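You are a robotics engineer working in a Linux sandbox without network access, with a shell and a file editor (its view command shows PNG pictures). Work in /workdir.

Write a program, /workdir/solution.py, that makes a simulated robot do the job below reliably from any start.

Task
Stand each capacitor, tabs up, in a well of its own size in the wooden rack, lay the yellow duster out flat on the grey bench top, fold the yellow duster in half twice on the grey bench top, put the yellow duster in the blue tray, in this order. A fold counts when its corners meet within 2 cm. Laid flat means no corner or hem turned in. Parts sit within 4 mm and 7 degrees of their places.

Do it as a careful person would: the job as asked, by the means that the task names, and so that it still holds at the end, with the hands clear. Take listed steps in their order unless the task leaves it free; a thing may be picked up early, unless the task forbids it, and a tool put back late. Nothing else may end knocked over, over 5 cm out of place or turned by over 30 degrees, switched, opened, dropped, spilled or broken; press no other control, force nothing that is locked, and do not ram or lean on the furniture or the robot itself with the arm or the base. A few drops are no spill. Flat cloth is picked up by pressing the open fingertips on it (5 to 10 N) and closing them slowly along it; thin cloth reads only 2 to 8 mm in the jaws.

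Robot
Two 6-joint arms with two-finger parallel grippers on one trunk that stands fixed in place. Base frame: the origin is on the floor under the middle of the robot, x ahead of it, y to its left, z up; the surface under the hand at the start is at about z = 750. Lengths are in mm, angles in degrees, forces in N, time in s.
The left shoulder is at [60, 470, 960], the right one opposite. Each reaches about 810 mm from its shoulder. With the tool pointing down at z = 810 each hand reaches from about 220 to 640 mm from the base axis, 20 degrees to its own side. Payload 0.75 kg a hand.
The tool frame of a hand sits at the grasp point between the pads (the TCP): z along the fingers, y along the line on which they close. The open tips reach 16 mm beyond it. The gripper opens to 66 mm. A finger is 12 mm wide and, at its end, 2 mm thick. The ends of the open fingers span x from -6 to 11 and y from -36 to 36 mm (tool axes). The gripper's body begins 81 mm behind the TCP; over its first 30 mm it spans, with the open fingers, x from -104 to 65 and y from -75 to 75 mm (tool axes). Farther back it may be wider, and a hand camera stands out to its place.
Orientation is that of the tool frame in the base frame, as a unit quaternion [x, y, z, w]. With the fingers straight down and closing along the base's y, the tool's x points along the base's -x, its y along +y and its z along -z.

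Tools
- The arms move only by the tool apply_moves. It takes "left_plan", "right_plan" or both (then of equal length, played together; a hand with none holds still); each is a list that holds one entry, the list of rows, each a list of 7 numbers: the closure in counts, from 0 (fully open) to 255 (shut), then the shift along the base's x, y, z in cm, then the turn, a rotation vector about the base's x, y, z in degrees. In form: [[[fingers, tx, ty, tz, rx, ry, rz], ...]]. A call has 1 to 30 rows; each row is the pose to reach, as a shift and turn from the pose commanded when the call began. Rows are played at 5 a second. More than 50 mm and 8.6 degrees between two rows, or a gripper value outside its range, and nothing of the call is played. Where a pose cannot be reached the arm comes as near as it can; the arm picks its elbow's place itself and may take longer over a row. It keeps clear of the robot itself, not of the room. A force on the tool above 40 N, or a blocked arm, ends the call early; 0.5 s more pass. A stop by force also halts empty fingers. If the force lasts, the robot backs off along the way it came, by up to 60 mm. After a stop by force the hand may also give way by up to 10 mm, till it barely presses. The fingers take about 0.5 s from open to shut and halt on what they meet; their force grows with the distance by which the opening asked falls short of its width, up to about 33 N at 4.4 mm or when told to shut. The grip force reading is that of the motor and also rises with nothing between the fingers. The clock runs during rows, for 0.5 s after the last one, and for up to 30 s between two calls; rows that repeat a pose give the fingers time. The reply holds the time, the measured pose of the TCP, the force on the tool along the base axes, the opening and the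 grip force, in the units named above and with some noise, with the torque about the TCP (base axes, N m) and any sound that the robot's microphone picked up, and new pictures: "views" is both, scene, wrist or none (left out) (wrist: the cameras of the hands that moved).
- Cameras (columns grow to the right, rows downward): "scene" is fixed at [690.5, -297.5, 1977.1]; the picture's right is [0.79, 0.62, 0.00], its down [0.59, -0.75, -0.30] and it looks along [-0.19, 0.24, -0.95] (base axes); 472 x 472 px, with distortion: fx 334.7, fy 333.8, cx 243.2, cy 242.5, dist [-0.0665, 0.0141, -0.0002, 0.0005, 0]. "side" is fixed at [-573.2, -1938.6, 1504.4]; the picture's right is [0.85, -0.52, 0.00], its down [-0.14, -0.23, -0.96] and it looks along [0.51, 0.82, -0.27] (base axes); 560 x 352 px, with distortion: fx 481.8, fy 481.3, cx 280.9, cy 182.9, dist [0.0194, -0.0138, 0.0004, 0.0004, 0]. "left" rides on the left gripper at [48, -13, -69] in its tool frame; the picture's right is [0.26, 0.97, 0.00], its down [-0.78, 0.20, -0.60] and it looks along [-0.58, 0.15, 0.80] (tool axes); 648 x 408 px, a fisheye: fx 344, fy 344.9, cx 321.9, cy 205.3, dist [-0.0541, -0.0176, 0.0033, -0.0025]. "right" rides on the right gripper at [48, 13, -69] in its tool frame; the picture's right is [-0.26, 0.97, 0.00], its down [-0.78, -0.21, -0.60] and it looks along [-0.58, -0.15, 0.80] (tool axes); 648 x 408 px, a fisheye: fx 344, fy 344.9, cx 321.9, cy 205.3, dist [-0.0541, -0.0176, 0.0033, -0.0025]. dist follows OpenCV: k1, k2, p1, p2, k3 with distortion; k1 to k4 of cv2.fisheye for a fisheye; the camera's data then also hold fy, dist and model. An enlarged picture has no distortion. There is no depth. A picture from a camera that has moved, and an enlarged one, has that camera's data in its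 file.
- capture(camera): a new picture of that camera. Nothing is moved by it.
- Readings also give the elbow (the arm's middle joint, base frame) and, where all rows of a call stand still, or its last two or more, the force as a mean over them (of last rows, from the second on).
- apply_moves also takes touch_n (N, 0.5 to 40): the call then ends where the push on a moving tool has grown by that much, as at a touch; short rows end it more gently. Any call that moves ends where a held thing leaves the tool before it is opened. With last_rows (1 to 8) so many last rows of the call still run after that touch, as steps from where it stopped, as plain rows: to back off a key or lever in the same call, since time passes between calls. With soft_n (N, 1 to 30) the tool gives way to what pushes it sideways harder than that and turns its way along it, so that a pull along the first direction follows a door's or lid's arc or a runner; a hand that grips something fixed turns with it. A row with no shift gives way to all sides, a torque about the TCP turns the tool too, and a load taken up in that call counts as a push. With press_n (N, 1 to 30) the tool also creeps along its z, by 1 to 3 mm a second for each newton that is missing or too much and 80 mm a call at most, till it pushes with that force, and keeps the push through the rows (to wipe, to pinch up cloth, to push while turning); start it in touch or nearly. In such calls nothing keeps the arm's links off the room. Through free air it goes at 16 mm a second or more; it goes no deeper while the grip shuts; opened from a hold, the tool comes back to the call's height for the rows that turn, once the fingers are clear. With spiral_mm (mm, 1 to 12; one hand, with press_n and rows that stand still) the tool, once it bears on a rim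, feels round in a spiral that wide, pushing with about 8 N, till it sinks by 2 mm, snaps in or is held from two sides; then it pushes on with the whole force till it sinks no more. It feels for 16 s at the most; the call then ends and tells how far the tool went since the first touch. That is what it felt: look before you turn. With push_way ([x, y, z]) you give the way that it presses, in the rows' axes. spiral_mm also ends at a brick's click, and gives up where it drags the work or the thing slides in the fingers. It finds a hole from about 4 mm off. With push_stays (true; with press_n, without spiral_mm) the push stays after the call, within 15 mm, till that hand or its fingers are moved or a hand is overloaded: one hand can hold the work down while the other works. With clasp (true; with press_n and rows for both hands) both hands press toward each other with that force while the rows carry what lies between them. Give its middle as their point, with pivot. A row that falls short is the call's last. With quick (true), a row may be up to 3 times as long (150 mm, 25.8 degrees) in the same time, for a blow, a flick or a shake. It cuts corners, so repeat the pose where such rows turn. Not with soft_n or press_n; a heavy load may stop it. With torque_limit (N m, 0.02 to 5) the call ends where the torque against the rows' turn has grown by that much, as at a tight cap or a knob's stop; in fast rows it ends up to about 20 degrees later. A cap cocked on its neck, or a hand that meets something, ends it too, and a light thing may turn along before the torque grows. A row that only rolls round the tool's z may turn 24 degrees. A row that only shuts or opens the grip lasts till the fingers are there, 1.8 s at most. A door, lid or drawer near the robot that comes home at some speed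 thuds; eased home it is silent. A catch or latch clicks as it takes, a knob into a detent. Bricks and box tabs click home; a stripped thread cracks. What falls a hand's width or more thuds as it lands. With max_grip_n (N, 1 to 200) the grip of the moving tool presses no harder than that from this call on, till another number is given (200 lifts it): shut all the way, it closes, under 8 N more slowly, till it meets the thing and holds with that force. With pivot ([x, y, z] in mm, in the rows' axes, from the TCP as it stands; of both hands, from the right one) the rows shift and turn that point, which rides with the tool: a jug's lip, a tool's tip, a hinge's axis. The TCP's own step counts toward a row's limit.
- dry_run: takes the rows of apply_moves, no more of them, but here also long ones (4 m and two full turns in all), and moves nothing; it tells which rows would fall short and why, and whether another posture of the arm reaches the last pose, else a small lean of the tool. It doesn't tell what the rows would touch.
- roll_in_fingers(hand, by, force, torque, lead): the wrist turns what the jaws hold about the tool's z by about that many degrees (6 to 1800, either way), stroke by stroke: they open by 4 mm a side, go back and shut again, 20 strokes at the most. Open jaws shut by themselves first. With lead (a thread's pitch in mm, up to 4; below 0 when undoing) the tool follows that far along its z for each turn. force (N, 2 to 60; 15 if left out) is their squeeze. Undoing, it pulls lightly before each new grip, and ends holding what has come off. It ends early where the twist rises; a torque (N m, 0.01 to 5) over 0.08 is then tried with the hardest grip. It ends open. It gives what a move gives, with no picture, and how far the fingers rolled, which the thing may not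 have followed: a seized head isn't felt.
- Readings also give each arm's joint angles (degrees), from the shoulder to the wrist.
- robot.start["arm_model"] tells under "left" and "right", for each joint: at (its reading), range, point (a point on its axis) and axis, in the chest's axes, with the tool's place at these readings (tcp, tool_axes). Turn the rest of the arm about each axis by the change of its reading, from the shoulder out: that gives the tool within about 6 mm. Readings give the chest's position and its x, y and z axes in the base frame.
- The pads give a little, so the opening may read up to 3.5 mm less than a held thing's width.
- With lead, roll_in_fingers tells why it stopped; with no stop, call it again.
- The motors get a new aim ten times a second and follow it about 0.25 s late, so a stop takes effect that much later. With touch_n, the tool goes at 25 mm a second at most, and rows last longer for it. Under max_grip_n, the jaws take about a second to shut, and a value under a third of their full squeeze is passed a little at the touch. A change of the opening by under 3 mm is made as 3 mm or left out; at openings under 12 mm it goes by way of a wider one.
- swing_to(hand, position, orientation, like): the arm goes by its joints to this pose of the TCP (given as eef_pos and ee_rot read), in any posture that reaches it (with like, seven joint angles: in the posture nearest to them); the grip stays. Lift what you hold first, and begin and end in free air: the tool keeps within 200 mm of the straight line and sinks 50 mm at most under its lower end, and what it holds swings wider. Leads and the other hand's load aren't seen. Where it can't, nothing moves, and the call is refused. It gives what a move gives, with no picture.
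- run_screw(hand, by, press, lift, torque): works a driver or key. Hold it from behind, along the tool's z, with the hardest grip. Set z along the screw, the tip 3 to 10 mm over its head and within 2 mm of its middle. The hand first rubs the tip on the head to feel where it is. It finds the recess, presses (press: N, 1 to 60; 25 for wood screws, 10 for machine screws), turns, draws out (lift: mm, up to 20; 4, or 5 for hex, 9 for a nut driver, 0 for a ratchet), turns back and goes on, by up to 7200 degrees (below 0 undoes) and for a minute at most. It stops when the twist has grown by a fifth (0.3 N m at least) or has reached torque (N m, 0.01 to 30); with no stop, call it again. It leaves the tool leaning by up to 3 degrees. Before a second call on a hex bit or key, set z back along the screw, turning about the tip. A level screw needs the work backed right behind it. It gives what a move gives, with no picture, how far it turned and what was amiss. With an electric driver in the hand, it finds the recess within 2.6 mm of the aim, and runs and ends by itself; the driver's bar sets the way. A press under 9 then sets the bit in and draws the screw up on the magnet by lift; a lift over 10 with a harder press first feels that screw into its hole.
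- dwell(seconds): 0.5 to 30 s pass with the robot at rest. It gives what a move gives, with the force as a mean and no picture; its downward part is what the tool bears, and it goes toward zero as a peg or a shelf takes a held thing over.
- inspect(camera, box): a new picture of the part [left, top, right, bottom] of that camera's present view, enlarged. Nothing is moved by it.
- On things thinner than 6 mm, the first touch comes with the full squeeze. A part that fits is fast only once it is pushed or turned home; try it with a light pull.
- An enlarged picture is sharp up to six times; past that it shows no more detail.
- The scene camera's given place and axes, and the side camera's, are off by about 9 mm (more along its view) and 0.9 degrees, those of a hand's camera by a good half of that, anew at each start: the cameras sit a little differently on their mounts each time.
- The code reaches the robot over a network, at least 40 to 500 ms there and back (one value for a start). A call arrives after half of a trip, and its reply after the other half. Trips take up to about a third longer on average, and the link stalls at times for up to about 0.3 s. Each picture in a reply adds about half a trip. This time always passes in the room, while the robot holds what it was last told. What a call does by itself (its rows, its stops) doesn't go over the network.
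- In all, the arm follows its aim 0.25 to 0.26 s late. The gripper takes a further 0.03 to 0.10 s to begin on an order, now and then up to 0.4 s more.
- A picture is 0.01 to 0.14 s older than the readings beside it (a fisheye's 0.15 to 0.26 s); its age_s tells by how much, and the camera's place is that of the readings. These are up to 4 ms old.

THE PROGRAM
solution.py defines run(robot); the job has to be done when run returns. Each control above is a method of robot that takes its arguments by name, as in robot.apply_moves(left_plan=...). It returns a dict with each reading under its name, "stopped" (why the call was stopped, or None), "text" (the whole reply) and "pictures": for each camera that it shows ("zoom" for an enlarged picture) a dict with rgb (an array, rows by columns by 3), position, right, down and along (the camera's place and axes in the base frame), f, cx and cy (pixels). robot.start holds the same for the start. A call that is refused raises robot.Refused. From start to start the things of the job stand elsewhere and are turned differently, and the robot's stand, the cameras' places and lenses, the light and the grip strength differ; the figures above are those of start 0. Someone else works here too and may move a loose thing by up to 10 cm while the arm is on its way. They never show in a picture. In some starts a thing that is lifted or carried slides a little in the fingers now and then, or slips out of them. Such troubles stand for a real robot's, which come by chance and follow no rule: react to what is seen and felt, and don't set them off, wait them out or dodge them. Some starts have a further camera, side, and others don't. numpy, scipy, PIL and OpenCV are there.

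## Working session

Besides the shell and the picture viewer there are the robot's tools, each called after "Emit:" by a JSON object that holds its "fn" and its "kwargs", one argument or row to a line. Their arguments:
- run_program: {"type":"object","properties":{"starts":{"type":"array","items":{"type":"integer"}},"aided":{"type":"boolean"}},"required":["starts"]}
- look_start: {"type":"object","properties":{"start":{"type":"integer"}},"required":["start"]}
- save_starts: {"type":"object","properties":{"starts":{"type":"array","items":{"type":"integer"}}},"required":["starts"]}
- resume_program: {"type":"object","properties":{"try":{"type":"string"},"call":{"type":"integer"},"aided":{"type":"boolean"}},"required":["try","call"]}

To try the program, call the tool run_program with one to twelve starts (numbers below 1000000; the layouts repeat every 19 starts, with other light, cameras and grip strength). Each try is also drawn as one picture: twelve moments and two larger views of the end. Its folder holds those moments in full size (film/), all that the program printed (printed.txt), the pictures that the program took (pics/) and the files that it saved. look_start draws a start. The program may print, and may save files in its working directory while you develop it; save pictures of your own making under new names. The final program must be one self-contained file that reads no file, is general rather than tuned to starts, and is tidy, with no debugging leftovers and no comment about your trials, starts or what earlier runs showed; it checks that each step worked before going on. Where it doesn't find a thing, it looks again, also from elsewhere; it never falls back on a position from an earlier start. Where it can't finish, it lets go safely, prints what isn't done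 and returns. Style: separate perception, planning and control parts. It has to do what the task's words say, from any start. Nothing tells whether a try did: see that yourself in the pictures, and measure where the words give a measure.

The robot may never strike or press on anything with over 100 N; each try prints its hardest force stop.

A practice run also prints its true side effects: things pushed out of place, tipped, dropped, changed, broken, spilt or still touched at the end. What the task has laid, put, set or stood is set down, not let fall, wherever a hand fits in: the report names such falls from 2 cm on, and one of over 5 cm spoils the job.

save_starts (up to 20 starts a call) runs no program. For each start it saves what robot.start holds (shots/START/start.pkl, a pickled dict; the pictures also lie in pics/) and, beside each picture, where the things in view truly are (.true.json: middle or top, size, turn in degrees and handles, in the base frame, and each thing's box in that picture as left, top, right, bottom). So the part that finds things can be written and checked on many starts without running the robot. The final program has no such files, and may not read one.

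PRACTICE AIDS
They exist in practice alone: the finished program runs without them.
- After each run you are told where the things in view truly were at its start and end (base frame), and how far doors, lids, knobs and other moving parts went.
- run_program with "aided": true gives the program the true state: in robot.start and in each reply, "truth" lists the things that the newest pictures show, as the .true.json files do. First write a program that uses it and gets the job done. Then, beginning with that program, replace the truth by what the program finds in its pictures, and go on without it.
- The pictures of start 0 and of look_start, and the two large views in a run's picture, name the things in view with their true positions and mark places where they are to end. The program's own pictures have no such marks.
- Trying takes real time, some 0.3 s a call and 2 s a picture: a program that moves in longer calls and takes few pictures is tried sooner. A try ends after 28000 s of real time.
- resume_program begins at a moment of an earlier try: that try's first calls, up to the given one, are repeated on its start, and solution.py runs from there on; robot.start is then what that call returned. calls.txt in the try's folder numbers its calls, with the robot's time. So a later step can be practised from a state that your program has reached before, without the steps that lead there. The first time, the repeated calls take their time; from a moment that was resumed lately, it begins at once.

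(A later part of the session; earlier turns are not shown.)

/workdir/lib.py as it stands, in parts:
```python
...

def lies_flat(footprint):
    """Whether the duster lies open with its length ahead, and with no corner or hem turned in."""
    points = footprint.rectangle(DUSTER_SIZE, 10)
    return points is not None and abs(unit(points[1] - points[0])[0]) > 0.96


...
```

```bash
cd /workdir; for s in 38 22 25 26 28 21 55 24 33 42 49 53; do echo "=== $s"; grep -E "^(Taking|Laying|Looking|Gripping|GAVE|DONE|STATE racked)|lies_(flat|halved|quartered)|pinch_apex|far_corner_touches|pinchers|# QUART|grip_ridge|flatten_ridge|TROUBLE" runs/122_start$s/log.txt | sed -E 's/ call ([0-9]+) t ([0-9]+)\.[0-9]+/ \1@\2/; s/^ +//' | awk '{printf "%s | ", substr($0,1,95)} END{print ""}' | sed 's/lies_flat/\nFLAT/g' ; done | cut -c1-900
```

```text
=== 38
STATE racked 217@402 real 514 | 
FLAT 220@412 False | far_corner_touches 220@412 [] | pinchers 227@432 ['left'] | pinchers 271@530 ['left'] | pinch_apex 271@530 ('left', 'keeper', None) | pinchers 304@608 ['left'] | pinch_apex 304@608 ('left', 'keeper', 'left') | pinch_up TROUBLE the duster is not in the fingers 346@704 | pinchers 348@707 [] | pinch_apex 349@712 (None, 'keeper', 'left') | pinchers 381@790 ['left'] | pinch_apex 381@790 ('left', 'keeper', None) | pinchers 428@896 ['left'] | pinch_apex 428@896 ('left', 'keeper', 'left') | Taking the duster up anew: the duster does not open out. | 
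FLAT 440@924 False | far_corner_touches 440@924 [] | pinch_up TROUBLE the duster is not in the fingers 448@948 | pinchers 450@951 [] | Taking the duster up anew: the fingers miss it. | 
FLAT 454@959 False | far_corner_touches 454@959 [] | pinchers 461@983 ['left'] | pinchers 498@1065 ['left'] | pinch_apex 498@1065 ('left', 'keeper', None) | pinchers 540@1156 ['right'] | pinch_apex 540@1156 ('right', 'keeper', 'left') | 
FLAT 562@1210 True | 
FLAT 565@1213 True | lies_halved 583@1256 False | raise_ridge TROUBLE its outline is not as it should be 583@1256 | Laying the duster out anew: its outline is not as it should be. | 
FLAT 586@1259 False | far_corner_touches 586@1259 [] | pinchers 593@1283 ['right'] | pinch_apex 672@1442 (None, 'keeper', None) | GAVE UP time | 
=== 22
STATE racked 191@347 real 418 | 
FLAT 194@357 False | far_corner_touches 194@357 [] | pinch_up TROUBLE the duster is not in the fingers 201@375 | pinchers 203@378 [] | Taking the duster up anew: the fingers miss it. | 
FLAT 206@382 False | far_corner_touches 206@382 [] | pinchers 213@400 ['left'] | pinchers 257@496 ['left'] | pinch_apex 257@496 ('left', 'keeper', None) | pinch_apex 279@545 (None, 'keeper', 'left') | pinchers 312@626 ['right'] | pinch_apex 312@626 ('right', 'keeper', 'left') | 
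FLAT 334@681 True | 
FLAT 337@684 True | lies_halved 355@730 True | grip_ridge 373@774 L[477, 44, 765] 3.8 R[312, 32, 768] 13.0 | # QUARTERED x [388, 400, 298, 314] y [91, -19, -2, 62] z [759, 751, 751, 751] spread 130 30.0 3 | lies_quartered 385@800 False | draw_into_tray TROUBLE its outline is not as it should be 385@800 | Laying the duster out anew: its outline is not as it should be. | 
FLAT 388@803 False | far_corner_touches 388@803 [] | pinchers 395@826 ['left'] | pinchers 452@948 ['left'] | pinch_apex 452@948 ('left', 'keeper', None) | pinchers 485@1025 ['right'] | pinch_apex 485@1025 ('right', 'keeper', 'left') | 
FLAT 507@1078 True | 
FLAT 510@1081 True | lies_halved 531@1126 True | grip_ridge 549@1164 L[471, 45, 764] 3.0 R[305, 42, 767] 3.5 | # QUARTERED x [316, 297, 288, 304] y [83, 86, 73, 71] z [758, 752, 753, 754] spread 30 30.0 30. | lies_quartered 561@1189 False | draw_into_tray TROUBLE its outline is not as it should be 561@1189 | Laying the duster out anew: its outline is not as it should be. | 
FLAT 564@1192 False | far_corner_touches 564@1192 [] | pinchers 571@1209 ['right'] | pinchers 615@1311 ['left'] | pinch_apex 615@1311 ('left', 'keeper', None) | pinchers 648@1389 ['right'] | pinch_apex 648@1389 ('right', 'keeper', 'left') | 
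FLAT 670@1443 True | 
FLAT 673@1445 True | lies_halved 691@1492 True | GAVE UP time | 
=== 25
STATE racked 209@307 real 442 | 
FLAT 212@314 False | far_corner_touches 212@314 [] | pinchers 219@330 ['left'] | pinchers 282@435 ['left'] | pinch_apex 282@435 ('left', 'keeper', None) | pinchers 322@511 ['right'] | pinch_apex 322@511 ('right', 'keeper', 'left') | 
FLAT 344@559 True | 
FLAT 347@560 True | lies_halved 365@599 False | raise_ridge TROUBLE its outline is not as it should be 365@599 | Laying the duster out anew: its outline is not as it should be. | 
FLAT 368@600 False | far_corner_touches 368@600 [] | pinchers 375@615 ['right'] | pinchers 479@790 ['left'] | pinch_apex 479@790 ('left', 'keeper', None) | pinchers 547@904 ['right'] | pinch_apex 547@904 ('right', 'keeper', 'left') | 
FLAT 570@952 True | 
FLAT 573@953 True | lies_halved 591@993 False | raise_ridge TROUBLE its outline is not as it should be 591@993 | Laying the duster out anew: its outline is not as it should be. | 
FLAT 594@994 False | far_corner_touches 594@994 [] | pinchers 601@1013 ['right'] | take_lowest_corner TROUBLE the fingers miss the lowest corner 648@1090 | Taking the duster up anew: the fingers miss the lowest corner. | 
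FLAT 656@1110 False | far_corner_touches 656@1110 [] | pinchers 663@1130 ['left'] | pinchers 700@1195 ['left'] | pinch_apex 700@1195 ('left', 'keeper', None) | pinchers 740@1270 ['right'] | pinch_apex 740@1270 ('right', 'keeper', 'left') | 
FLAT 762@1316 True | 
FLAT 765@1318 True | lies_halved 783@1358 True | grip_ridge 801@1389 L[476, 49, 810] 29.8 R[301, 37, 806] 29.8 | flatten_ridge 813@1412  | lies_halved 816@1413 True | grip_ridge 836@1446 L[470, 41, 805] 30.5 R[296, 32, 808] 29.8 | flatten_ridge 848@1468  | lies_halved 851@1470 True | GAVE UP time | 
=== 26
STATE racked 204@397 real 473 | 
FLAT 209@408 False | far_corner_touches 209@408 [] | pinch_up TROUBLE the duster is not in the fingers 216@429 | pinchers 218@433 [] | Taking the duster up anew: the fingers miss it. | 
FLAT 221@437 False | far_corner_touches 221@437 [] | pinch_up TROUBLE the duster is not in the fingers 228@457 | pinchers 230@461 [] | Taking the duster up anew: the fingers miss it. | 
FLAT 233@465 False | far_corner_touches 233@465 [] | pinch_up TROUBLE the duster is not in the fingers 241@490 | pinchers 243@494 [] | Taking the duster up anew: the fingers miss it. | 
FLAT 246@498 False | far_corner_touches 246@498 [] | pinchers 255@520 ['left'] | pinchers 293@611 ['right'] | pinch_apex 293@611 ('right', 'keeper', None) | pinch_apex 313@658 (None, 'keeper', 'right') | pinchers 345@741 ['right'] | pinch_apex 345@741 ('right', 'keeper', 'right') | pinchers 377@824 ['right'] | pinch_apex 377@824 ('right', 'keeper', 'right') | pinchers 428@943 ['right'] | pinch_apex 428@943 ('right', 'keeper', 'right') | Taking the duster up anew: the duster does not open out. | 
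FLAT 439@973 False | far_corner_touches 439@973 [] | pinchers 446@998 ['right'] | hold_level TROUBLE stopped in row 15 (right hand): the held thing left the tool; the commanded  | Taking the duster up anew: stopped in row 15 (right hand): the held thing left the tool; the co | 
FLAT 470@1058 False | far_corner_touches 470@1058 [] | pinchers 477@1082 ['right'] | hold_level TROUBLE the duster is not in the fingers 525@1191 | Taking the duster up anew: the duster is not in the fingers. | 
FLAT 533@1212 False | far_corner_touches 533@1212 [] | pinchers 542@1240 ['left'] | pinch_apex 571@1307 (None, 'keeper', None) | pinchers 602@1382 ['left'] | pinch_apex 602@1382 ('left', 'keeper', None) | hang_up TROUBLE the left arm does not reach [ 382.  -34. 1383.] 606@1391 | Taking the duster up anew: the left arm does not reach [ 382.  -34. 1383.]. | 
FLAT 615@1413 False | far_corner_touches 615@1413 [] | pinchers 622@1437 ['left'] | GAVE UP time | 
=== 28
STATE racked 212@354 real 495 | 
FLAT 215@362 False | far_corner_touches 215@362 [] | pinchers 222@382 ['left'] | pinchers 281@490 ['right'] | pinch_apex 281@490 ('right', 'keeper', None) | pinchers 314@560 ['left'] | pinch_apex 314@560 ('left', 'keeper', 'right') | 
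FLAT 336@608 False | far_corner_touches 336@608 ['left [638, 140] yaw -15 lean 32'] | pinchers 344@630 ['left'] | pinchers 385@711 ['left'] | pinch_apex 385@711 ('left', 'keeper', 'left') | pinchers 419@783 ['right'] | pinch_apex 419@783 ('right', 'keeper', 'left') | 
FLAT 441@832 False | far_corner_touches 441@832 [] | pinchers 450@851 ['right'] | pinchers 488@930 ['right'] | pinch_apex 488@930 ('right', 'keeper', None) | pinchers 521@1009 ['right'] | pinch_apex 521@1009 ('right', 'keeper', 'right') | pinchers 553@1074 ['left'] | pinch_apex 553@1074 ('left', 'keeper', 'right') | 
FLAT 575@1123 True | 
FLAT 578@1125 True | lies_halved 596@1163 True | grip_ridge 614@1197 L[467, 45, 804] 30.5 R[297, 36, 807] 30.2 | flatten_ridge 626@1221  | lies_halved 629@1223 True | grip_ridge 647@1256 L[462, 48, 804] 30.2 R[292, 32, 805] 30.0 | flatten_ridge 659@1280  | lies_halved 662@1282 False | raise_ridge TROUBLE its outline is not as it should be 662@1282 | Laying the duster out anew: its outline is not as it should be. | 
FLAT 665@1284 False | far_corner_touches 665@1284 [] | pinchers 672@1304 ['left'] | pinchers 716@1386 ['left'] | pinch_apex 716@1386 ('left', 'keeper', None) | pinchers 763@1476 ['left'] | pinch_apex 763@1476 ('left', 'keeper', 'left') | GAVE UP time | 
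=== 21
carry_capacitor TROUBLE stopped in row 5 (left hand): the held thing left the tool; the command | stand_in_well TROUBLE stopped in row 5 (left hand): the held thing left the tool; the commanded | Looking again: stopped in row 5 (left hand): the held thing left the tool; the commanded pose i | STATE racked 233@441 real 579 | 
FLAT 236@451 False | far_corner_touches 236@451 [] | pinchers 243@470 ['left'] | pinchers 273@540 ['left'] | pinch_apex 273@540 ('left', 'keeper', None) | pinchers 313@636 ['left'] | pinch_apex 313@636 ('left', 'keeper', 'left') | pinchers 346@713 ['right'] | pinch_apex 346@713 ('right', 'keeper', 'left') | 
FLAT 368@768 False | far_corner_touches 368@768 [] | pinchers 377@794 ['right'] | pinch_up TROUBLE the duster is not in the fingers 415@879 | pinchers 417@882 [] | pinch_apex 418@887 (None, 'keeper', None) | pinchers 450@965 ['left'] | pinch_apex 450@965 ('left', 'keeper', None) | pinchers 503@1088 ['left'] | pinch_apex 503@1088 ('left', 'keeper', None) | pinchers 543@1179 ['left'] | pinch_apex 543@1179 ('left', 'keeper', 'left') | pinchers 576@1260 ['left'] | pinch_apex 576@1260 ('left', 'keeper', 'left') | Taking the duster up anew: the duster does not open out. | 
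FLAT 588@1287 False | far_corner_touches 588@1287 [] | pinchers 595@1311 ['right'] | pinchers 644@1415 ['right'] | pinch_apex 644@1415 ('right', 'keeper', None) | pinchers 675@1492 ['left'] | pinch_apex 675@1492 ('left', 'keeper', 'right') | GAVE UP time | 
=== 55
STATE racked 210@303 real 436 | 
FLAT 213@310 False | far_corner_touches 213@310 [] | pinchers 220@330 ['right'] | take_lowest_corner TROUBLE the fingers miss the lowest corner 288@441 | Taking the duster up anew: the fingers miss the lowest corner. | 
FLAT 296@460 False | far_corner_touches 296@460 [] | pinchers 303@475 ['left'] | hold_level TROUBLE the duster is not in the fingers 339@542 | Taking the duster up anew: the duster is not in the fingers. | 
FLAT 347@561 False | far_corner_touches 347@561 [] | pinchers 354@580 ['right'] | pinchers 407@671 ['right'] | pinch_apex 407@671 ('right', 'keeper', None) | pinchers 439@734 ['left'] | pinch_apex 439@734 ('left', 'keeper', 'right') | 
FLAT 461@782 False | far_corner_touches 461@782 [] | pinchers 468@801 ['right'] | pinchers 499@863 ['right'] | pinch_apex 499@863 ('right', 'keeper', None) | pinchers 530@925 ['left'] | pinch_apex 530@925 ('left', 'keeper', 'right') | 
FLAT 552@971 True | 
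FLAT 555@973 True | lies_halved 573@1011 False | raise_ridge TROUBLE its outline is not as it should be 573@1011 | Laying the duster out anew: its outline is not as it should be. | 
FLAT 576@1012 False | far_corner_touches 576@1012 [] | pinchers 583@1027 ['left'] | pinchers 654@1138 ['right'] | pinch_apex 654@1138 ('right', 'keeper', None) | pinchers 692@1209 ['left'] | pinch_apex 692@1209 ('left', 'keeper', 'right') | 
FLAT 714@1256 True | 
FLAT 717@1258 True | lies_halved 738@1294 True | grip_ridge 768@1344 L[464, 52, 805] 29.9 R[299, 38, 808] 30.2 | flatten_ridge 793@1396  | lies_halved 796@1401 False | raise_ridge TROUBLE its outline is not as it should be 796@1401 | Laying the duster out anew: its outline is not as it should be. | 
FLAT 799@1402 False | far_corner_touches 799@1402 [] | pinchers 806@1417 ['left'] | pinchers 850@1494 ['left'] | pinch_apex 850@1494 ('left', 'keeper', None) | GAVE UP time | 
=== 24
carry_capacitor TROUBLE stopped in row 6 (left hand): the held thing left the tool; the command | stand_in_well TROUBLE stopped in row 6 (left hand): the held thing left the tool; the commanded | Looking again: stopped in row 6 (left hand): the held thing left the tool; the commanded pose i | STATE racked 282@470 real 610 | 
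FLAT 285@479 False | far_corner_touches 285@479 [] | pinchers 292@504 ['left'] | pinchers 337@592 ['right'] | pinch_apex 337@592 ('right', 'keeper', None) | pinchers 368@654 ['left'] | pinch_apex 368@654 ('left', 'keeper', 'right') | 
FLAT 398@724 True | 
FLAT 401@726 True | lies_halved 419@767 True | grip_ridge 437@805 L[472, 30, 764] 3.0 R[304, 20, 764] 3.6 | # QUARTERED x [288, 290, 294, 295] y [47, 57, 63, 64] z [751, 756, 755, 752] spread 18 29.7 30. | lies_quartered 449@827 True | lies_quartered 467@854 True | DONE | 
=== 33
STATE racked 233@340 real 512 | 
FLAT 236@347 False | far_corner_touches 236@347 [] | pinchers 243@366 ['left'] | pinchers 307@467 ['right'] | pinch_apex 307@467 ('right', 'keeper', None) | pinchers 338@526 ['left'] | pinch_apex 338@526 ('left', 'keeper', 'right') | 
FLAT 360@574 True | 
FLAT 363@576 True | lies_halved 384@614 True | grip_ridge 402@645 L[468, 35, 765] 2.8 R[307, 32, 766] 4.0 | # QUARTERED x [291, 294, 297, 298] y [60, 65, 70, 67] z [751, 755, 754, 752] spread 12 29.8 29. | lies_quartered 414@665 True | lies_quartered 432@689 True | DONE | 
=== 42
STATE racked 197@330 real 419 | 
FLAT 200@340 False | far_corner_touches 200@340 [] | pinchers 207@362 ['left'] | pinchers 284@513 ['right'] | pinch_apex 284@513 ('right', 'keeper', None) | pinchers 315@584 ['left'] | pinch_apex 315@584 ('left', 'keeper', 'right') | 
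FLAT 337@634 True | 
FLAT 340@637 True | lies_halved 361@679 True | grip_ridge 379@720 L[475, 33, 767] 3.2 R[310, 34, 766] 3.2 | # QUARTERED x [296, 300, 302, 299] y [63, 73, 72, 71] z [751, 755, 753, 752] spread 11 29.8 30. | lies_quartered 391@744 True | lies_quartered 409@781 True | DONE | 
=== 49
STATE racked 198@354 real 432 | 
FLAT 201@364 False | far_corner_touches 201@364 [] | pinchers 208@385 ['left'] | pinchers 256@488 ['left'] | pinch_apex 256@488 ('left', 'keeper', None) | pinchers 289@562 ['right'] | pinch_apex 289@562 ('right', 'keeper', 'left') | 
FLAT 311@614 True | 
FLAT 314@617 True | lies_halved 335@663 True | grip_ridge 353@702 L[473, 36, 766] 3.5 R[303, 31, 763] 4.5 | # QUARTERED x [299, 298, 294, 296] y [76, 73, 67, 73] z [755, 753, 751, 756] spread 11 30.0 30. | lies_quartered 365@727 True | lies_quartered 383@757 True | DONE | 
=== 53
STATE racked 232@444 real 574 | 
FLAT 235@453 False | far_corner_touches 235@453 [] | pinch_up TROUBLE the duster is not in the fingers 242@469 | pinchers 244@473 [] | Taking the duster up anew: the fingers miss it. | 
FLAT 247@477 False | far_corner_touches 247@477 [] | pinchers 254@500 ['left'] | pinchers 298@597 ['left'] | pinch_apex 298@597 ('left', 'keeper', None) | pinchers 338@690 ['left'] | pinch_apex 338@690 ('left', 'keeper', 'left') | pinchers 371@763 ['right'] | pinch_apex 371@763 ('right', 'keeper', 'left') | 
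FLAT 393@814 True | 
FLAT 396@817 True | lies_halved 414@861 True | grip_ridge 432@897 L[474, 35, 766] 2.9 R[303, 29, 764] 4.3 | # QUARTERED x [290, 311, 294, 299] y [65, 46, 67, 72] z [759, 751, 751, 753] spread 29 30.4 30. | lies_quartered 444@921 True | lies_quartered 462@956 True | DONE | 
```

```bash
cd /workdir; for s in 38 22 25 28 55 24 33 42 49 53; do echo "=== $s"; awk '/lies_flat call .* True/{p=1} /^Laying|^DONE/{if(p)print; p=0} p' runs/122_start$s/log.txt | grep -E "first_fold_touches|gathered|# fold_away|releasing|look_at_duster|lies_halved|near_width|low|# shut|grip_ridge|# fold_right|QUART|lies_quart|Laying" | grep -v "follow_furn\|lowest" | sed -E 's/ call ([0-9]+) t [0-9.]+/ \1/; s/^ +//; s/(frame \[[0-9, ]+\]).*truth/\1 T/; s/ top *$//' | cut -c1-190 | awk '/first_fold/{f=1} f' ; done > /tmp/folds.txt; wc /tmp/folds.txt; awk '/=== 28/{exit} 1' /tmp/folds.txt | grep -v "^# fold_right" | head -150
```

```text
  321  4112 22578 /tmp/folds.txt
=== 38
first_fold_touches 565 ['left [459, 172] yaw -90 lean 12', 'right [457, -95] yaw 90 lean 12']
gathered L[460, 167, 755] 2.3 R[457, -92, 755] 2.3
# fold_away x [262, 247, 245, 265] y [-104, 183, 193, -101] z [768, 786, 786, 767] spread 298 2.3 2.3
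# fold_away x [304, 322, 330, 296] y [-102, 192, 204, -87] z [751, 751, 752, 751] spread 307 2.3 2.3
releasing L[475, 165, 809] 2.3 R[474, -95, 764] 2.3
look_at_duster 583 area 58.8 frame [199, 308] T [[304, -101, 751], [322, 192, 751], [330, 204, 752], [296, -87, 751]] spread 306
lies_halved 583 False
Laying the duster out anew: its outline is not as it should be.
=== 22
first_fold_touches 337 ['left [448, 170] yaw -88 lean 12', 'right [460, -96] yaw 92 lean 12']
gathered L[451, 165, 757] 2.5 R[464, -89, 758] 2.5
# fold_away x [257, 280, 255, 260] y [185, -97, -118, 176] z [772, 778, 786, 771] spread 303 2.5 2.5
# fold_away x [304, 314, 311, 293] y [186, -100, -117, 176] z [754, 751, 751, 752] spread 303 2.5 2.5
releasing L[475, 170, 765] 2.5 R[475, -87, 766] 2.5
look_at_duster 355 area 58.9 frame [199, 306] T [[304, 186, 754], [313, -100, 751], [310, -117, 751], [293, 176, 752]] spread 303
lies_halved 355 True
near_width 305.0
look_at_duster 365 area 55.0 frame [202, 284] T [[298, 171, 754], [309, -96, 751], [309, -111, 751], [288, 160, 752]] spread 282
near_width 282.0
low L[477, 45, 763] 45.0 R[311, 30, 766] 54.0
# shut x [291, 309, 304, 281] y [158, -96, -103, 140] z [755, 751, 752, 751] spread 261 45.0 13.0
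# shut x [309, 311, 306, 298] y [160, -95, -102, 145] z [755, 751, 752, 751] spread 262 3.8 13.0
grip_ridge 373 L[477, 44, 765] 3.8 R[312, 32, 768] 13.0
releasing L[473, -55, 769] 3.0 R[310, -52, 770] 7.2
# QUARTERED x [388, 400, 298, 314] y [91, -19, -2, 62] z [759, 751, 751, 751] spread 130 30.0 30.2
look_at_duster 385 area 30.6 frame [228, 171] T [[388, 91, 759], [400, -19, 751], [298, -2, 751], [314, 62, 751]] spread 130
lies_quartered 385 False
Laying the duster out anew: its outline is not as it should be.
look_at_duster 510 area 117.0 frame [400, 298] T [[662, 182, 751], [643, -112, 756], [249, -92, 751], [267, 203, 751]] spread 495
first_fold_touches 510 ['left [463, 179] yaw -94 lean 12', 'right [446, -90] yaw 86 lean 12']
gathered L[464, 173, 756] 2.5 R[452, -83, 759] 2.5
# fold_away x [263, 260, 258, 263] y [191, -100, -106, 187] z [769, 768, 768, 769] spread 297 2.5 2.5
# fold_away x [302, 297, 292, 295] y [195, -102, -107, 191] z [751, 751, 752, 751] spread 302 2.5 2.2
releasing L[475, 170, 766] 2.5 R[473, -90, 764] 2.2
look_at_duster 531 area 59.2 frame [199, 301] T [[302, 195, 751], [296, -102, 751], [292, -106, 752], [295, 190, 751]] spread 301
lies_halved 531 True
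near_width 300.0
look_at_duster 541 area 54.8 frame [200, 276] T [[296, 180, 751], [293, -90, 751], [289, -95, 752], [290, 175, 751]] spread 275
near_width 274.0
low L[472, 45, 763] 44.2 R[306, 40, 766] 54.0
# shut x [292, 292, 287, 287] y [170, -89, -91, 168] z [751, 751, 752, 752] spread 261 44.2 3.5
# shut x [307, 293, 288, 303] y [170, -89, -91, 170] z [751, 751, 752, 752] spread 262 3.0 3.5
grip_ridge 549 L[471, 45, 764] 3.0 R[305, 42, 767] 3.5
releasing L[467, -54, 769] 3.0 R[304, -51, 772] 3.5
# QUARTERED x [316, 297, 288, 304] y [83, 86, 73, 71] z [758, 752, 753, 754] spread 30 30.0 30.5
look_at_duster 561 area 30.9 frame [209, 158] T [[316, 83, 758], [297, 86, 752], [288, 73, 753], [304, 71, 754]] spread 30
lies_quartered 561 False
Laying the duster out anew: its outline is not as it should be.
look_at_duster 673 area 116.9 frame [398, 297] T [[252, -103, 751], [255, 190, 751], [648, 188, 751], [647, -107, 752]] spread 492
first_fold_touches 673 ['left [451, 175] yaw -90 lean 12', 'right [449, -94] yaw 90 lean 12']
gathered L[453, 167, 757] 2.5 R[452, -87, 758] 2.5
# fold_away x [260, 248, 251, 266] y [-101, 188, 206, -86] z [765, 771, 787, 764] spread 308 2.5 2.5
# fold_away x [293, 298, 314, 293] y [-103, 191, 202, -91] z [751, 751, 751, 752] spread 306 2.5 2.2
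releasing L[477, 170, 766] 2.5 R[474, -90, 764] 2.2
look_at_duster 691 area 59.6 frame [200, 307] T [[293, -103, 751], [298, 191, 751], [314, 202, 751], [293, -91, 752]] spread 306
lies_halved 691 True
near_width 306.0
=== 25
first_fold_touches 347 ['left [449, 161] yaw -87 lean 12', 'right [462, -106] yaw 93 lean 12']
gathered L[452, 154, 757] 2.4 R[467, -100, 761] 2.3
# fold_away x [275, 284, 274, 269] y [-109, 178, 190, -104] z [769, 772, 785, 770] spread 299 2.4 2.2
# fold_away x [305, 302, 311, 293] y [-113, 182, 193, -104] z [752, 753, 751, 751] spread 306 2.3 1.9
releasing L[475, 158, 766] 2.3 R[474, -100, 767] 1.9
look_at_duster 365 area 58.4 frame [199, 307] T [[304, -113, 752], [301, 181, 754], [311, 192, 751], [293, -104, 751]] spread 305
lies_halved 365 False
Laying the duster out anew: its outline is not as it should be.
look_at_duster 573 area 114.5 frame [399, 296] T [[261, -125, 751], [258, 172, 751], [650, 177, 751], [647, -110, 753]] spread 492
first_fold_touches 573 ['left [452, 163] yaw -89 lean 12', 'right [455, -102] yaw 91 lean 12']
gathered L[456, 157, 756] 2.3 R[461, -92, 760] 2.4
# fold_away x [265, 251, 245, 276] y [-132, 164, 184, -102] z [787, 768, 790, 775] spread 317 2.3 2.4
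# fold_away x [312, 296, 318, 307] y [-132, 167, 184, -109] z [751, 751, 754, 751] spread 316 2.2 2.4
releasing L[475, 157, 762] 2.2 R[474, -97, 762] 2.4
look_at_duster 591 area 59.0 frame [197, 316] T [[310, -131, 751], [296, 166, 751], [318, 184, 755], [305, -108, 751]] spread 315
lies_halved 591 False
Laying the duster out anew: its outline is not as it should be.
look_at_duster 765 area 116.9 frame [396, 298] T [[259, 183, 756], [257, -107, 761], [647, -120, 753], [652, 174, 761]] spread 492
first_fold_touches 765 ['left [455, 167] yaw -91 lean 12', 'right [450, -101] yaw 89 lean 12']
gathered L[459, 159, 758] 2.4 R[455, -95, 757] 2.2
# fold_away x [243, 250, 266, 290] y [187, -97, -110, 178] z [792, 767, 763, 778] spread 300 2.4 2.2
# fold_away x [313, 300, 324, 300] y [185, -102, -111, 183] z [767, 762, 751, 751] spread 297 2.3 2.2
releasing L[475, 159, 766] 2.3 R[475, -101, 764] 2.2
look_at_duster 783 area 58.4 frame [198, 303] T [[313, 184, 768], [300, -101, 762], [324, -110, 751], [300, 182, 751]] spread 295
lies_halved 783 True
near_width 298.0
look_at_duster 793 area 54.2 frame [203, 277] T [[306, 168, 770], [298, -89, 760], [326, -102, 751], [294, 164, 751]] spread 272
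near_width 274.0
low L[472, 38, 763] 43.6 R[314, 32, 763] 54.1
# shut x [298, 295, 323, 292] y [158, -84, -97, 157] z [769, 760, 751, 751] spread 256 43.7 2.8
releasing L[473, 38, 763] 43.7 R[313, 33, 764] 2.8
grip_ridge 801 L[476, 49, 810] 29.8 R[301, 37, 806] 29.8
look_at_duster 805 area 52.7 frame [205, 276] T [[298, 158, 768], [295, -85, 761], [323, -98, 751], [293, 158, 751]] spread 257
near_width 260.0
near_width 260.0
look_at_duster 813 area 58.9 frame [200, 302] T [[299, 177, 767], [292, -108, 760], [321, -119, 751], [293, 174, 751]] spread 297
near_width 300.0
look_at_duster 816 area 58.9 frame [200, 302] T [[299, 177, 767], [292, -108, 760], [321, -119, 751], [293, 174, 751]] spread 297
lies_halved 816 True
near_width 300.0
look_at_duster 828 area 54.4 frame [205, 276] T [[294, 161, 767], [292, -98, 761], [320, -108, 751], [288, 159, 751]] spread 270
near_width 273.0
low L[468, 30, 763] 44.4 R[305, 30, 768] 54.0
# shut x [290, 286, 315, 287] y [156, -90, -97, 156] z [765, 759, 751, 751] spread 254 44.5 2.8
releasing L[468, 30, 763] 44.5 R[305, 30, 768] 2.8
grip_ridge 836 L[470, 41, 805] 30.5 R[296, 32, 808] 29.8
look_at_duster 840 area 53.4 frame [205, 278] T [[291, 156, 765], [286, -90, 760], [315, -97, 751], [287, 156, 751]] spread 254
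near_width 259.0
near_width 259.0
look_at_duster 848 area 58.7 frame [201, 300] T [[294, 176, 766], [284, -109, 760], [312, -115, 751], [290, 177, 751]] spread 292
near_width 296.0
look_at_duster 851 area 58.7 frame [201, 300] T [[294, 176, 766], [284, -109, 760], [312, -115, 751], [290, 177, 751]] spread 292
lies_halved 851 True
near_width 296.0
look_at_duster 861 area 53.9 frame [204, 274] T [[286, 159, 765], [283, -98, 759], [311, -104, 751], [284, 161, 751]] spread 266
near_width 268.0
low L[460, 30, 763] 43.9 R[296, 27, 762] 53.8
# shut x [283, 280, 308, 281] y [154, -94, -100, 156] z [765, 759, 751, 751] spread 257 43.9 5.5
```

```bash
cd /workdir; awk '/=== 28/{p=1} p' /tmp/folds.txt | grep -v "^near_width\|^lies_\|^first_fold\|^releasing\|^Laying" | cut -c1-150 | head -170; grep -h STATE runs/122_start{38,25,33}/log.txt
```

```text
=== 28
gathered L[461, 164, 756] 2.2 R[454, -96, 756] 2.2
# fold_away x [237, 250, 279, 259] y [-107, 183, 178, -107] z [769, 769, 768, 767] spread 290 2.2 2.2
# fold_away x [297, 297, 332, 329] y [-113, 181, 184, -112] z [758, 751, 751, 751] spread 299 2.2 2.2
look_at_duster 596 area 59.2 frame [199, 300] T [[297, -113, 758], [297, 181, 751], [332, 184, 751], [329, -112, 751]] spread 299
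look_at_duster 606 area 55.6 frame [204, 290] T [[295, -104, 759], [292, 168, 751], [335, 181, 751], [328, -105, 751]] spread 288
low L[469, 36, 762] 44.5 R[304, 30, 763] 54.0
# shut x [291, 289, 333, 328] y [-97, 160, 179, -104] z [759, 751, 751, 751] spread 283 44.5 2.2
grip_ridge 614 L[467, 45, 804] 30.5 R[297, 36, 807] 30.2
look_at_duster 618 area 54.8 frame [200, 286] T [[292, -97, 759], [289, 160, 751], [333, 179, 751], [328, -104, 751]] spread 283
look_at_duster 626 area 58.8 frame [199, 306] T [[289, -113, 759], [287, 179, 751], [332, 187, 751], [323, -111, 751]] spread 303
look_at_duster 629 area 58.8 frame [199, 306] T [[289, -113, 759], [287, 179, 751], [332, 187, 751], [323, -111, 751]] spread 303
look_at_duster 639 area 55.5 frame [204, 294] T [[290, -104, 757], [285, 168, 751], [336, 185, 751], [325, -104, 751]] spread 293
low L[464, 39, 762] 44.2 R[301, 29, 763] 53.5
# shut x [288, 280, 333, 325] y [-100, 155, 182, -104] z [757, 751, 751, 751] spread 286 44.2 2.0
grip_ridge 647 L[462, 48, 804] 30.2 R[292, 32, 805] 30.0
look_at_duster 651 area 54.7 frame [200, 291] T [[288, -100, 757], [280, 155, 751], [333, 182, 751], [325, -104, 751]] spread 286
look_at_duster 659 area 58.9 frame [199, 309] T [[287, -119, 758], [276, 174, 751], [330, 186, 751], [322, -111, 751]] spread 308
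look_at_duster 662 area 58.9 frame [199, 309] T [[287, -119, 758], [276, 174, 751], [330, 186, 751], [322, -111, 751]] spread 308
=== 55
gathered L[471, 160, 757] 2.3 R[469, -96, 758] 2.1
# fold_away x [278, 278, 270, 271] y [-111, 177, 194, -96] z [768, 768, 785, 770] spread 306 2.3 2.1
# fold_away x [300, 304, 314, 290] y [-111, 183, 198, -98] z [751, 751, 759, 751] spread 309 2.3 2.1
look_at_duster 573 area 59.1 frame [200, 311] T [[300, -111, 751], [304, 183, 751], [314, 197, 760], [291, -98, 751]] spread 308
look_at_duster 717 area 116.0 frame [397, 297] T [[275, -108, 751], [278, 186, 760], [671, 182, 751], [668, -111, 752]] spread 491
gathered L[477, 164, 757] 2.3 R[474, -91, 755] 2.3
# fold_away x [268, 240, 271, 271] y [-111, 179, 195, -99] z [770, 769, 784, 769] spread 306 2.3 2.3
# fold_away x [291, 296, 320, 293] y [-109, 185, 195, -97] z [751, 759, 751, 751] spread 305 2.3 2.3
look_at_duster 738 area 58.4 frame [196, 304] T [[291, -109, 751], [296, 185, 759], [320, 195, 751], [293, -97, 751]] spread 305
look_at_duster 750 area 57.0 frame [204, 298] T [[291, -102, 751], [293, 177, 758], [320, 195, 751], [292, -91, 751]] spread 298
look_at_duster 760 area 55.6 frame [209, 292] T [[290, -101, 751], [288, 168, 758], [317, 192, 751], [290, -89, 751]] spread 294
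low L[465, 44, 763] 43.9 R[308, 35, 763] 53.8
# shut x [292, 276, 316, 292] y [-103, 141, 191, -92] z [751, 756, 751, 751] spread 295 43.9 2.1
grip_ridge 768 L[464, 52, 805] 29.9 R[299, 38, 808] 30.2
look_at_duster 772 area 55.4 frame [213, 293] T [[292, -103, 751], [276, 142, 757], [316, 191, 751], [292, -92, 751]] spread 295
look_at_duster 780 area 60.8 frame [211, 332] T [[290, -130, 751], [273, 156, 756], [315, 204, 751], [293, -88, 751]] spread 335
look_at_duster 788 area 61.3 frame [211, 332] T [[290, -131, 751], [269, 151, 756], [315, 203, 751], [292, -85, 751]] spread 335
look_at_duster 796 area 61.3 frame [213, 334] T [[290, -131, 751], [265, 145, 756], [314, 203, 751], [291, -83, 752]] spread 335
=== 24
gathered L[462, 154, 755] 2.3 R[459, -104, 757] 2.3
# fold_away x [262, 258, 259, 267] y [-124, 170, 164, -122] z [767, 766, 767, 767] spread 294 2.3 2.3
# fold_away x [297, 296, 300, 300] y [-125, 171, 170, -123] z [753, 753, 751, 751] spread 296 2.3 2.3
look_at_duster 419 area 58.7 frame [200, 300] T [[297, -125, 753], [295, 171, 753], [300, 170, 751], [300, -123, 751]] spread 296
look_at_duster 429 area 54.9 frame [206, 276] T [[296, -117, 753], [287, 153, 752], [291, 155, 751], [298, -115, 751]] spread 272
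low L[470, 30, 762] 44.9 R[306, 20, 763] 54.1
# shut x [293, 283, 286, 296] y [-112, 144, 145, -112] z [753, 753, 751, 751] spread 257 45.2 3.6
# shut x [294, 287, 290, 298] y [-111, 147, 147, -111] z [753, 753, 751, 751] spread 258 3.0 3.6
grip_ridge 437 L[472, 30, 764] 3.0 R[304, 20, 764] 3.6
# fold_rightward x [280, 276, 283, 282] y [140, 161, 160, 143] z [772, 785, 774, 766] spread 26 3.0 3.3
# fold_rightward x [287, 290, 294, 295] y [47, 57, 63, 64] z [751, 756, 755, 752] spread 19 2.6 3.3
# QUARTERED x [288, 290, 294, 295] y [47, 57, 63, 64] z [751, 756, 755, 752] spread 18 29.7 30.4
look_at_duster 449 area 29.5 frame [199, 153] T [[288, 47, 751], [290, 57, 756], [294, 63, 755], [295, 64, 752]] spread 18
gathered L[260, 500, 1025] 29.7 R[395, -76, 761] 4.0
look_at_duster 467 area 29.6 frame [198, 153] T [[345, -184, 755], [347, -182, 761], [350, -177, 760], [349, -175, 757]] spread 10
=== 33
gathered L[467, 160, 757] 2.5 R[451, -98, 756] 2.2
# fold_away x [266, 263, 263, 272] y [-115, 178, 179, -112] z [766, 772, 768, 767] spread 294 2.5 2.2
# fold_away x [293, 297, 300, 299] y [-115, 181, 180, -113] z [751, 753, 751, 751] spread 296 2.2 1.9
look_at_duster 384 area 57.7 frame [196, 302] T [[293, -115, 751], [297, 181, 753], [300, 180, 751], [299, -113, 751]] spread 296
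look_at_duster 394 area 54.3 frame [206, 276] T [[292, -103, 751], [292, 166, 753], [295, 166, 751], [297, -103, 751]] spread 269
low L[467, 36, 762] 45.0 R[306, 30, 763] 53.9
# shut x [290, 288, 291, 296] y [-101, 159, 159, -101] z [751, 753, 751, 751] spread 260 45.0 4.0
# shut x [293, 292, 295, 298] y [-101, 160, 159, -101] z [751, 753, 751, 751] spread 261 2.8 4.0
grip_ridge 402 L[468, 35, 765] 2.8 R[307, 32, 766] 4.0
# fold_rightward x [286, 289, 290, 291] y [144, 156, 156, 151] z [767, 780, 763, 763] spread 18 2.8 3.4
# fold_rightward x [290, 294, 297, 297] y [60, 64, 70, 67] z [751, 755, 754, 752] spread 13 2.8 3.7
# QUARTERED x [291, 294, 297, 298] y [60, 65, 70, 67] z [751, 755, 754, 752] spread 12 29.8 29.8
look_at_duster 414 area 29.5 frame [202, 151] T [[291, 60, 751], [294, 65, 755], [297, 70, 754], [298, 67, 752]] spread 12
gathered L[259, 500, 1026] 29.8 R[391, -74, 757] 3.7
look_at_duster 432 area 29.2 frame [201, 149] T [[340, -188, 755], [345, -183, 760], [343, -182, 758], [343, -183, 756]] spread 9
=== 42
gathered L[463, 163, 757] 2.3 R[453, -93, 760] 2.3
# fold_away x [252, 251, 279, 262] y [-115, 178, 173, -114] z [769, 768, 766, 769] spread 293 2.3 2.3
# fold_away x [300, 302, 308, 297] y [-114, 183, 183, -111] z [752, 752, 751, 751] spread 297 2.3 2.3
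look_at_duster 361 area 58.8 frame [199, 299] T [[300, -114, 752], [302, 183, 752], [307, 183, 751], [297, -111, 751]] spread 297
look_at_duster 371 area 54.5 frame [203, 276] T [[297, -104, 752], [295, 168, 752], [300, 169, 751], [294, -101, 751]] spread 273
low L[474, 35, 765] 44.1 R[312, 32, 766] 54.3
# shut x [292, 292, 295, 292] y [-98, 162, 159, -99] z [753, 752, 751, 751] spread 261 44.1 3.2
# shut x [294, 296, 299, 294] y [-98, 163, 160, -99] z [753, 752, 751, 751] spread 262 3.2 3.2
grip_ridge 379 L[475, 33, 767] 3.2 R[310, 34, 766] 3.2
# fold_rightward x [283, 280, 288, 286] y [148, 169, 156, 154] z [768, 778, 768, 763] spread 23 3.0 3.0
# fold_rightward x [296, 300, 302, 299] y [62, 73, 72, 71] z [751, 755, 753, 752] spread 12 2.9 3.0
# QUARTERED x [296, 300, 302, 299] y [63, 73, 72, 71] z [751, 755, 753, 752] spread 11 29.8 30.0
look_at_duster 391 area 28.9 frame [201, 147] T [[296, 63, 751], [300, 73, 755], [302, 72, 753], [299, 71, 752]] spread 11
gathered L[259, 499, 1026] 29.8 R[396, -70, 761] 6.3
look_at_duster 409 area 29.0 frame [199, 149] T [[349, -183, 755], [353, -178, 759], [354, -177, 757], [350, -178, 756]] spread 8
=== 49
gathered L[474, 165, 757] 2.5 R[471, -92, 758] 2.5
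# fold_away x [250, 271, 264, 248] y [172, -110, -117, 179] z [766, 772, 770, 767] spread 296 2.5 2.5
# fold_away x [299, 303, 298, 301] y [181, -112, -117, 182] z [751, 751, 751, 752] spread 299 2.2 2.5
look_at_duster 335 area 59.1 frame [200, 300] T [[299, 181, 751], [303, -112, 751], [298, -116, 751], [300, 182, 752]] spread 298
look_at_duster 345 area 54.7 frame [202, 277] T [[293, 166, 752], [299, -103, 751], [295, -108, 752], [292, 165, 753]] spread 274
low L[472, 36, 765] 44.5 R[302, 31, 763] 54.5
# shut x [289, 295, 290, 289] y [161, -98, -101, 160] z [751, 751, 751, 753] spread 262 44.5 4.5
# shut x [291, 298, 294, 290] y [161, -99, -101, 161] z [751, 751, 751, 753] spread 262 3.5 4.5
grip_ridge 353 L[473, 36, 766] 3.5 R[303, 31, 763] 4.5
# fold_rightward x [285, 287, 284, 280] y [176, 158, 156, 170] z [770, 768, 768, 782] spread 20 3.2 4.2
# fold_rightward x [298, 298, 294, 295] y [76, 73, 67, 72] z [755, 753, 751, 756] spread 11 3.0 4.0
# QUARTERED x [299, 298, 294, 296] y [76, 73, 67, 73] z [755, 753, 751, 756] spread 11 30.0 30.0
look_at_duster 365 area 29.5 frame [199, 154] T [[299, 76, 755], [298, 73, 753], [294, 67, 751], [296, 73, 756]] spread 11
gathered L[258, 499, 1024] 30.0 R[394, -61, 760] 6.5
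look_at_duster 383 area 28.8 frame [197, 151] T [[304, -178, 761], [304, -178, 759], [300, -181, 755], [305, -180, 762]] spread 9
=== 53
gathered L[461, 155, 755] 2.3 R[457, -104, 756] 2.3
# fold_away x [243, 247, 251, 254] y [177, -115, -116, 173] z [767, 765, 764, 767] spread 293 2.3 2.3
# fold_away x [295, 295, 296, 297] y [180, -117, -118, 176] z [753, 755, 753, 751] spread 298 2.3 2.3
look_at_duster 414 area 59.6 frame [202, 298] T [[295, 180, 753], [294, -117, 755], [295, -118, 754], [297, 176, 751]] spread 298
look_at_duster 424 area 53.5 frame [204, 274] T [[288, 164, 753], [291, -105, 755], [293, -107, 754], [290, 162, 751]] spread 271
low L[473, 36, 765] 43.7 R[303, 28, 763] 54.2
# shut x [283, 290, 291, 286] y [156, -104, -105, 156] z [753, 753, 752, 751] spread 261 43.7 4.3
# shut x [288, 290, 291, 291] y [157, -104, -105, 157] z [753, 753, 752, 751] spread 262 2.9 4.3
grip_ridge 432 L[474, 35, 766] 2.9 R[303, 29, 764] 4.3
# fold_rightward x [273, 284, 279, 283] y [180, 138, 145, 170] z [785, 767, 769, 769] spread 46 2.5 3.8
# fold_rightward x [290, 311, 294, 299] y [65, 46, 67, 72] z [759, 751, 751, 753] spread 29 2.5 3.4
# QUARTERED x [290, 311, 294, 299] y [65, 46, 67, 72] z [759, 751, 751, 753] spread 29 30.4 30.4
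look_at_duster 444 area 30.1 frame [200, 155] T [[290, 65, 759], [311, 46, 751], [294, 67, 751], [299, 72, 753]] spread 29
gathered L[261, 500, 1026] 30.4 R[391, -68, 758] 5.9
look_at_duster 462 area 29.8 frame [198, 153] T [[353, -185, 762], [361, -181, 755], [357, -178, 757], [361, -178, 758]] spread 11
STATE surveyed call 58 t 95.6 real 134
STATE racked call 217 t 402.4 real 514
STATE 01_take_by_short_edge call 540 t 1156.4 real 2417
STATE 02_lay_out_flat call 562 t 1210.0 real 2494
STATE 03_fold_away call 580 t 1251.4 real 2589
STATE end call 696 t 1500.7 real 3414
STATE surveyed call 60 t 73.8 real 131
STATE racked call 209 t 307.6 real 442
STATE 01_take_by_short_edge call 322 t 511.7 real 1052
STATE 02_lay_out_flat call 344 t 559.0 real 1171
STATE 03_fold_away call 362 t 594.6 real 1289
STATE 04_take_by_short_edge call 547 t 904.6 real 2147
STATE 05_lay_out_flat call 570 t 952.1 real 2238
STATE 06_fold_away call 588 t 988.4 real 2305
STATE 07_take_by_short_edge call 740 t 1270.7 real 2990
STATE 08_lay_out_flat call 762 t 1316.8 real 3104
STATE 09_fold_away call 780 t 1354.2 real 3246
STATE end call 868 t 1503.6 real 3673
STATE surveyed call 58 t 68.9 real 123
STATE racked call 233 t 340.4 real 512
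STATE 01_take_by_short_edge call 338 t 526.4 real 1053
STATE 02_lay_out_flat call 360 t 574.5 real 1174
STATE 03_fold_away call 381 t 609.4 real 1289
STATE 04_fold_rightward call 410 t 660.8 real 1461
STATE end call 433 t 689.3 real 1553
```

```bash
cd /workdir; cat fpm.py; python3 fpm.py v/a.png 4 122 25:365 25:591 25:783 55:573 55:738 22:355 22:531 22:691 28:596 38:583 24:419 42:361
```

```text
# fpm.py out cols run start:call ... -> rectified top views (x up, y left)
from off import *
out,cols,run=sys.argv[1:4]; ims=[]; RR={}
for a in sys.argv[4:]:
    s,c=a.split(':'); r=RR.setdefault(s,None) or Run(f'{run}_start{s}'); RR[s]=r
    cs=sorted(k for k in r.bycall if k<=int(c))[::-1]
    v=next(v for v in map(r.view,cs[:5]) if v.side=='scene')
    g=Grid(make_pose((430,30,751.5)),(520,460),1.0); im=bgr(v.sample(g.points,v.rgb))
    im=np.ascontiguousarray(im.transpose(1,0,2)[::-1,::-1]); im=cv2.resize(im,None,fx=.7,fy=.7,interpolation=cv2.INTER_AREA)
    cv2.putText(im,a,(4,16),0,.55,(255,255,255),2); ims.append(im)
tile(ims,int(cols),out)
```

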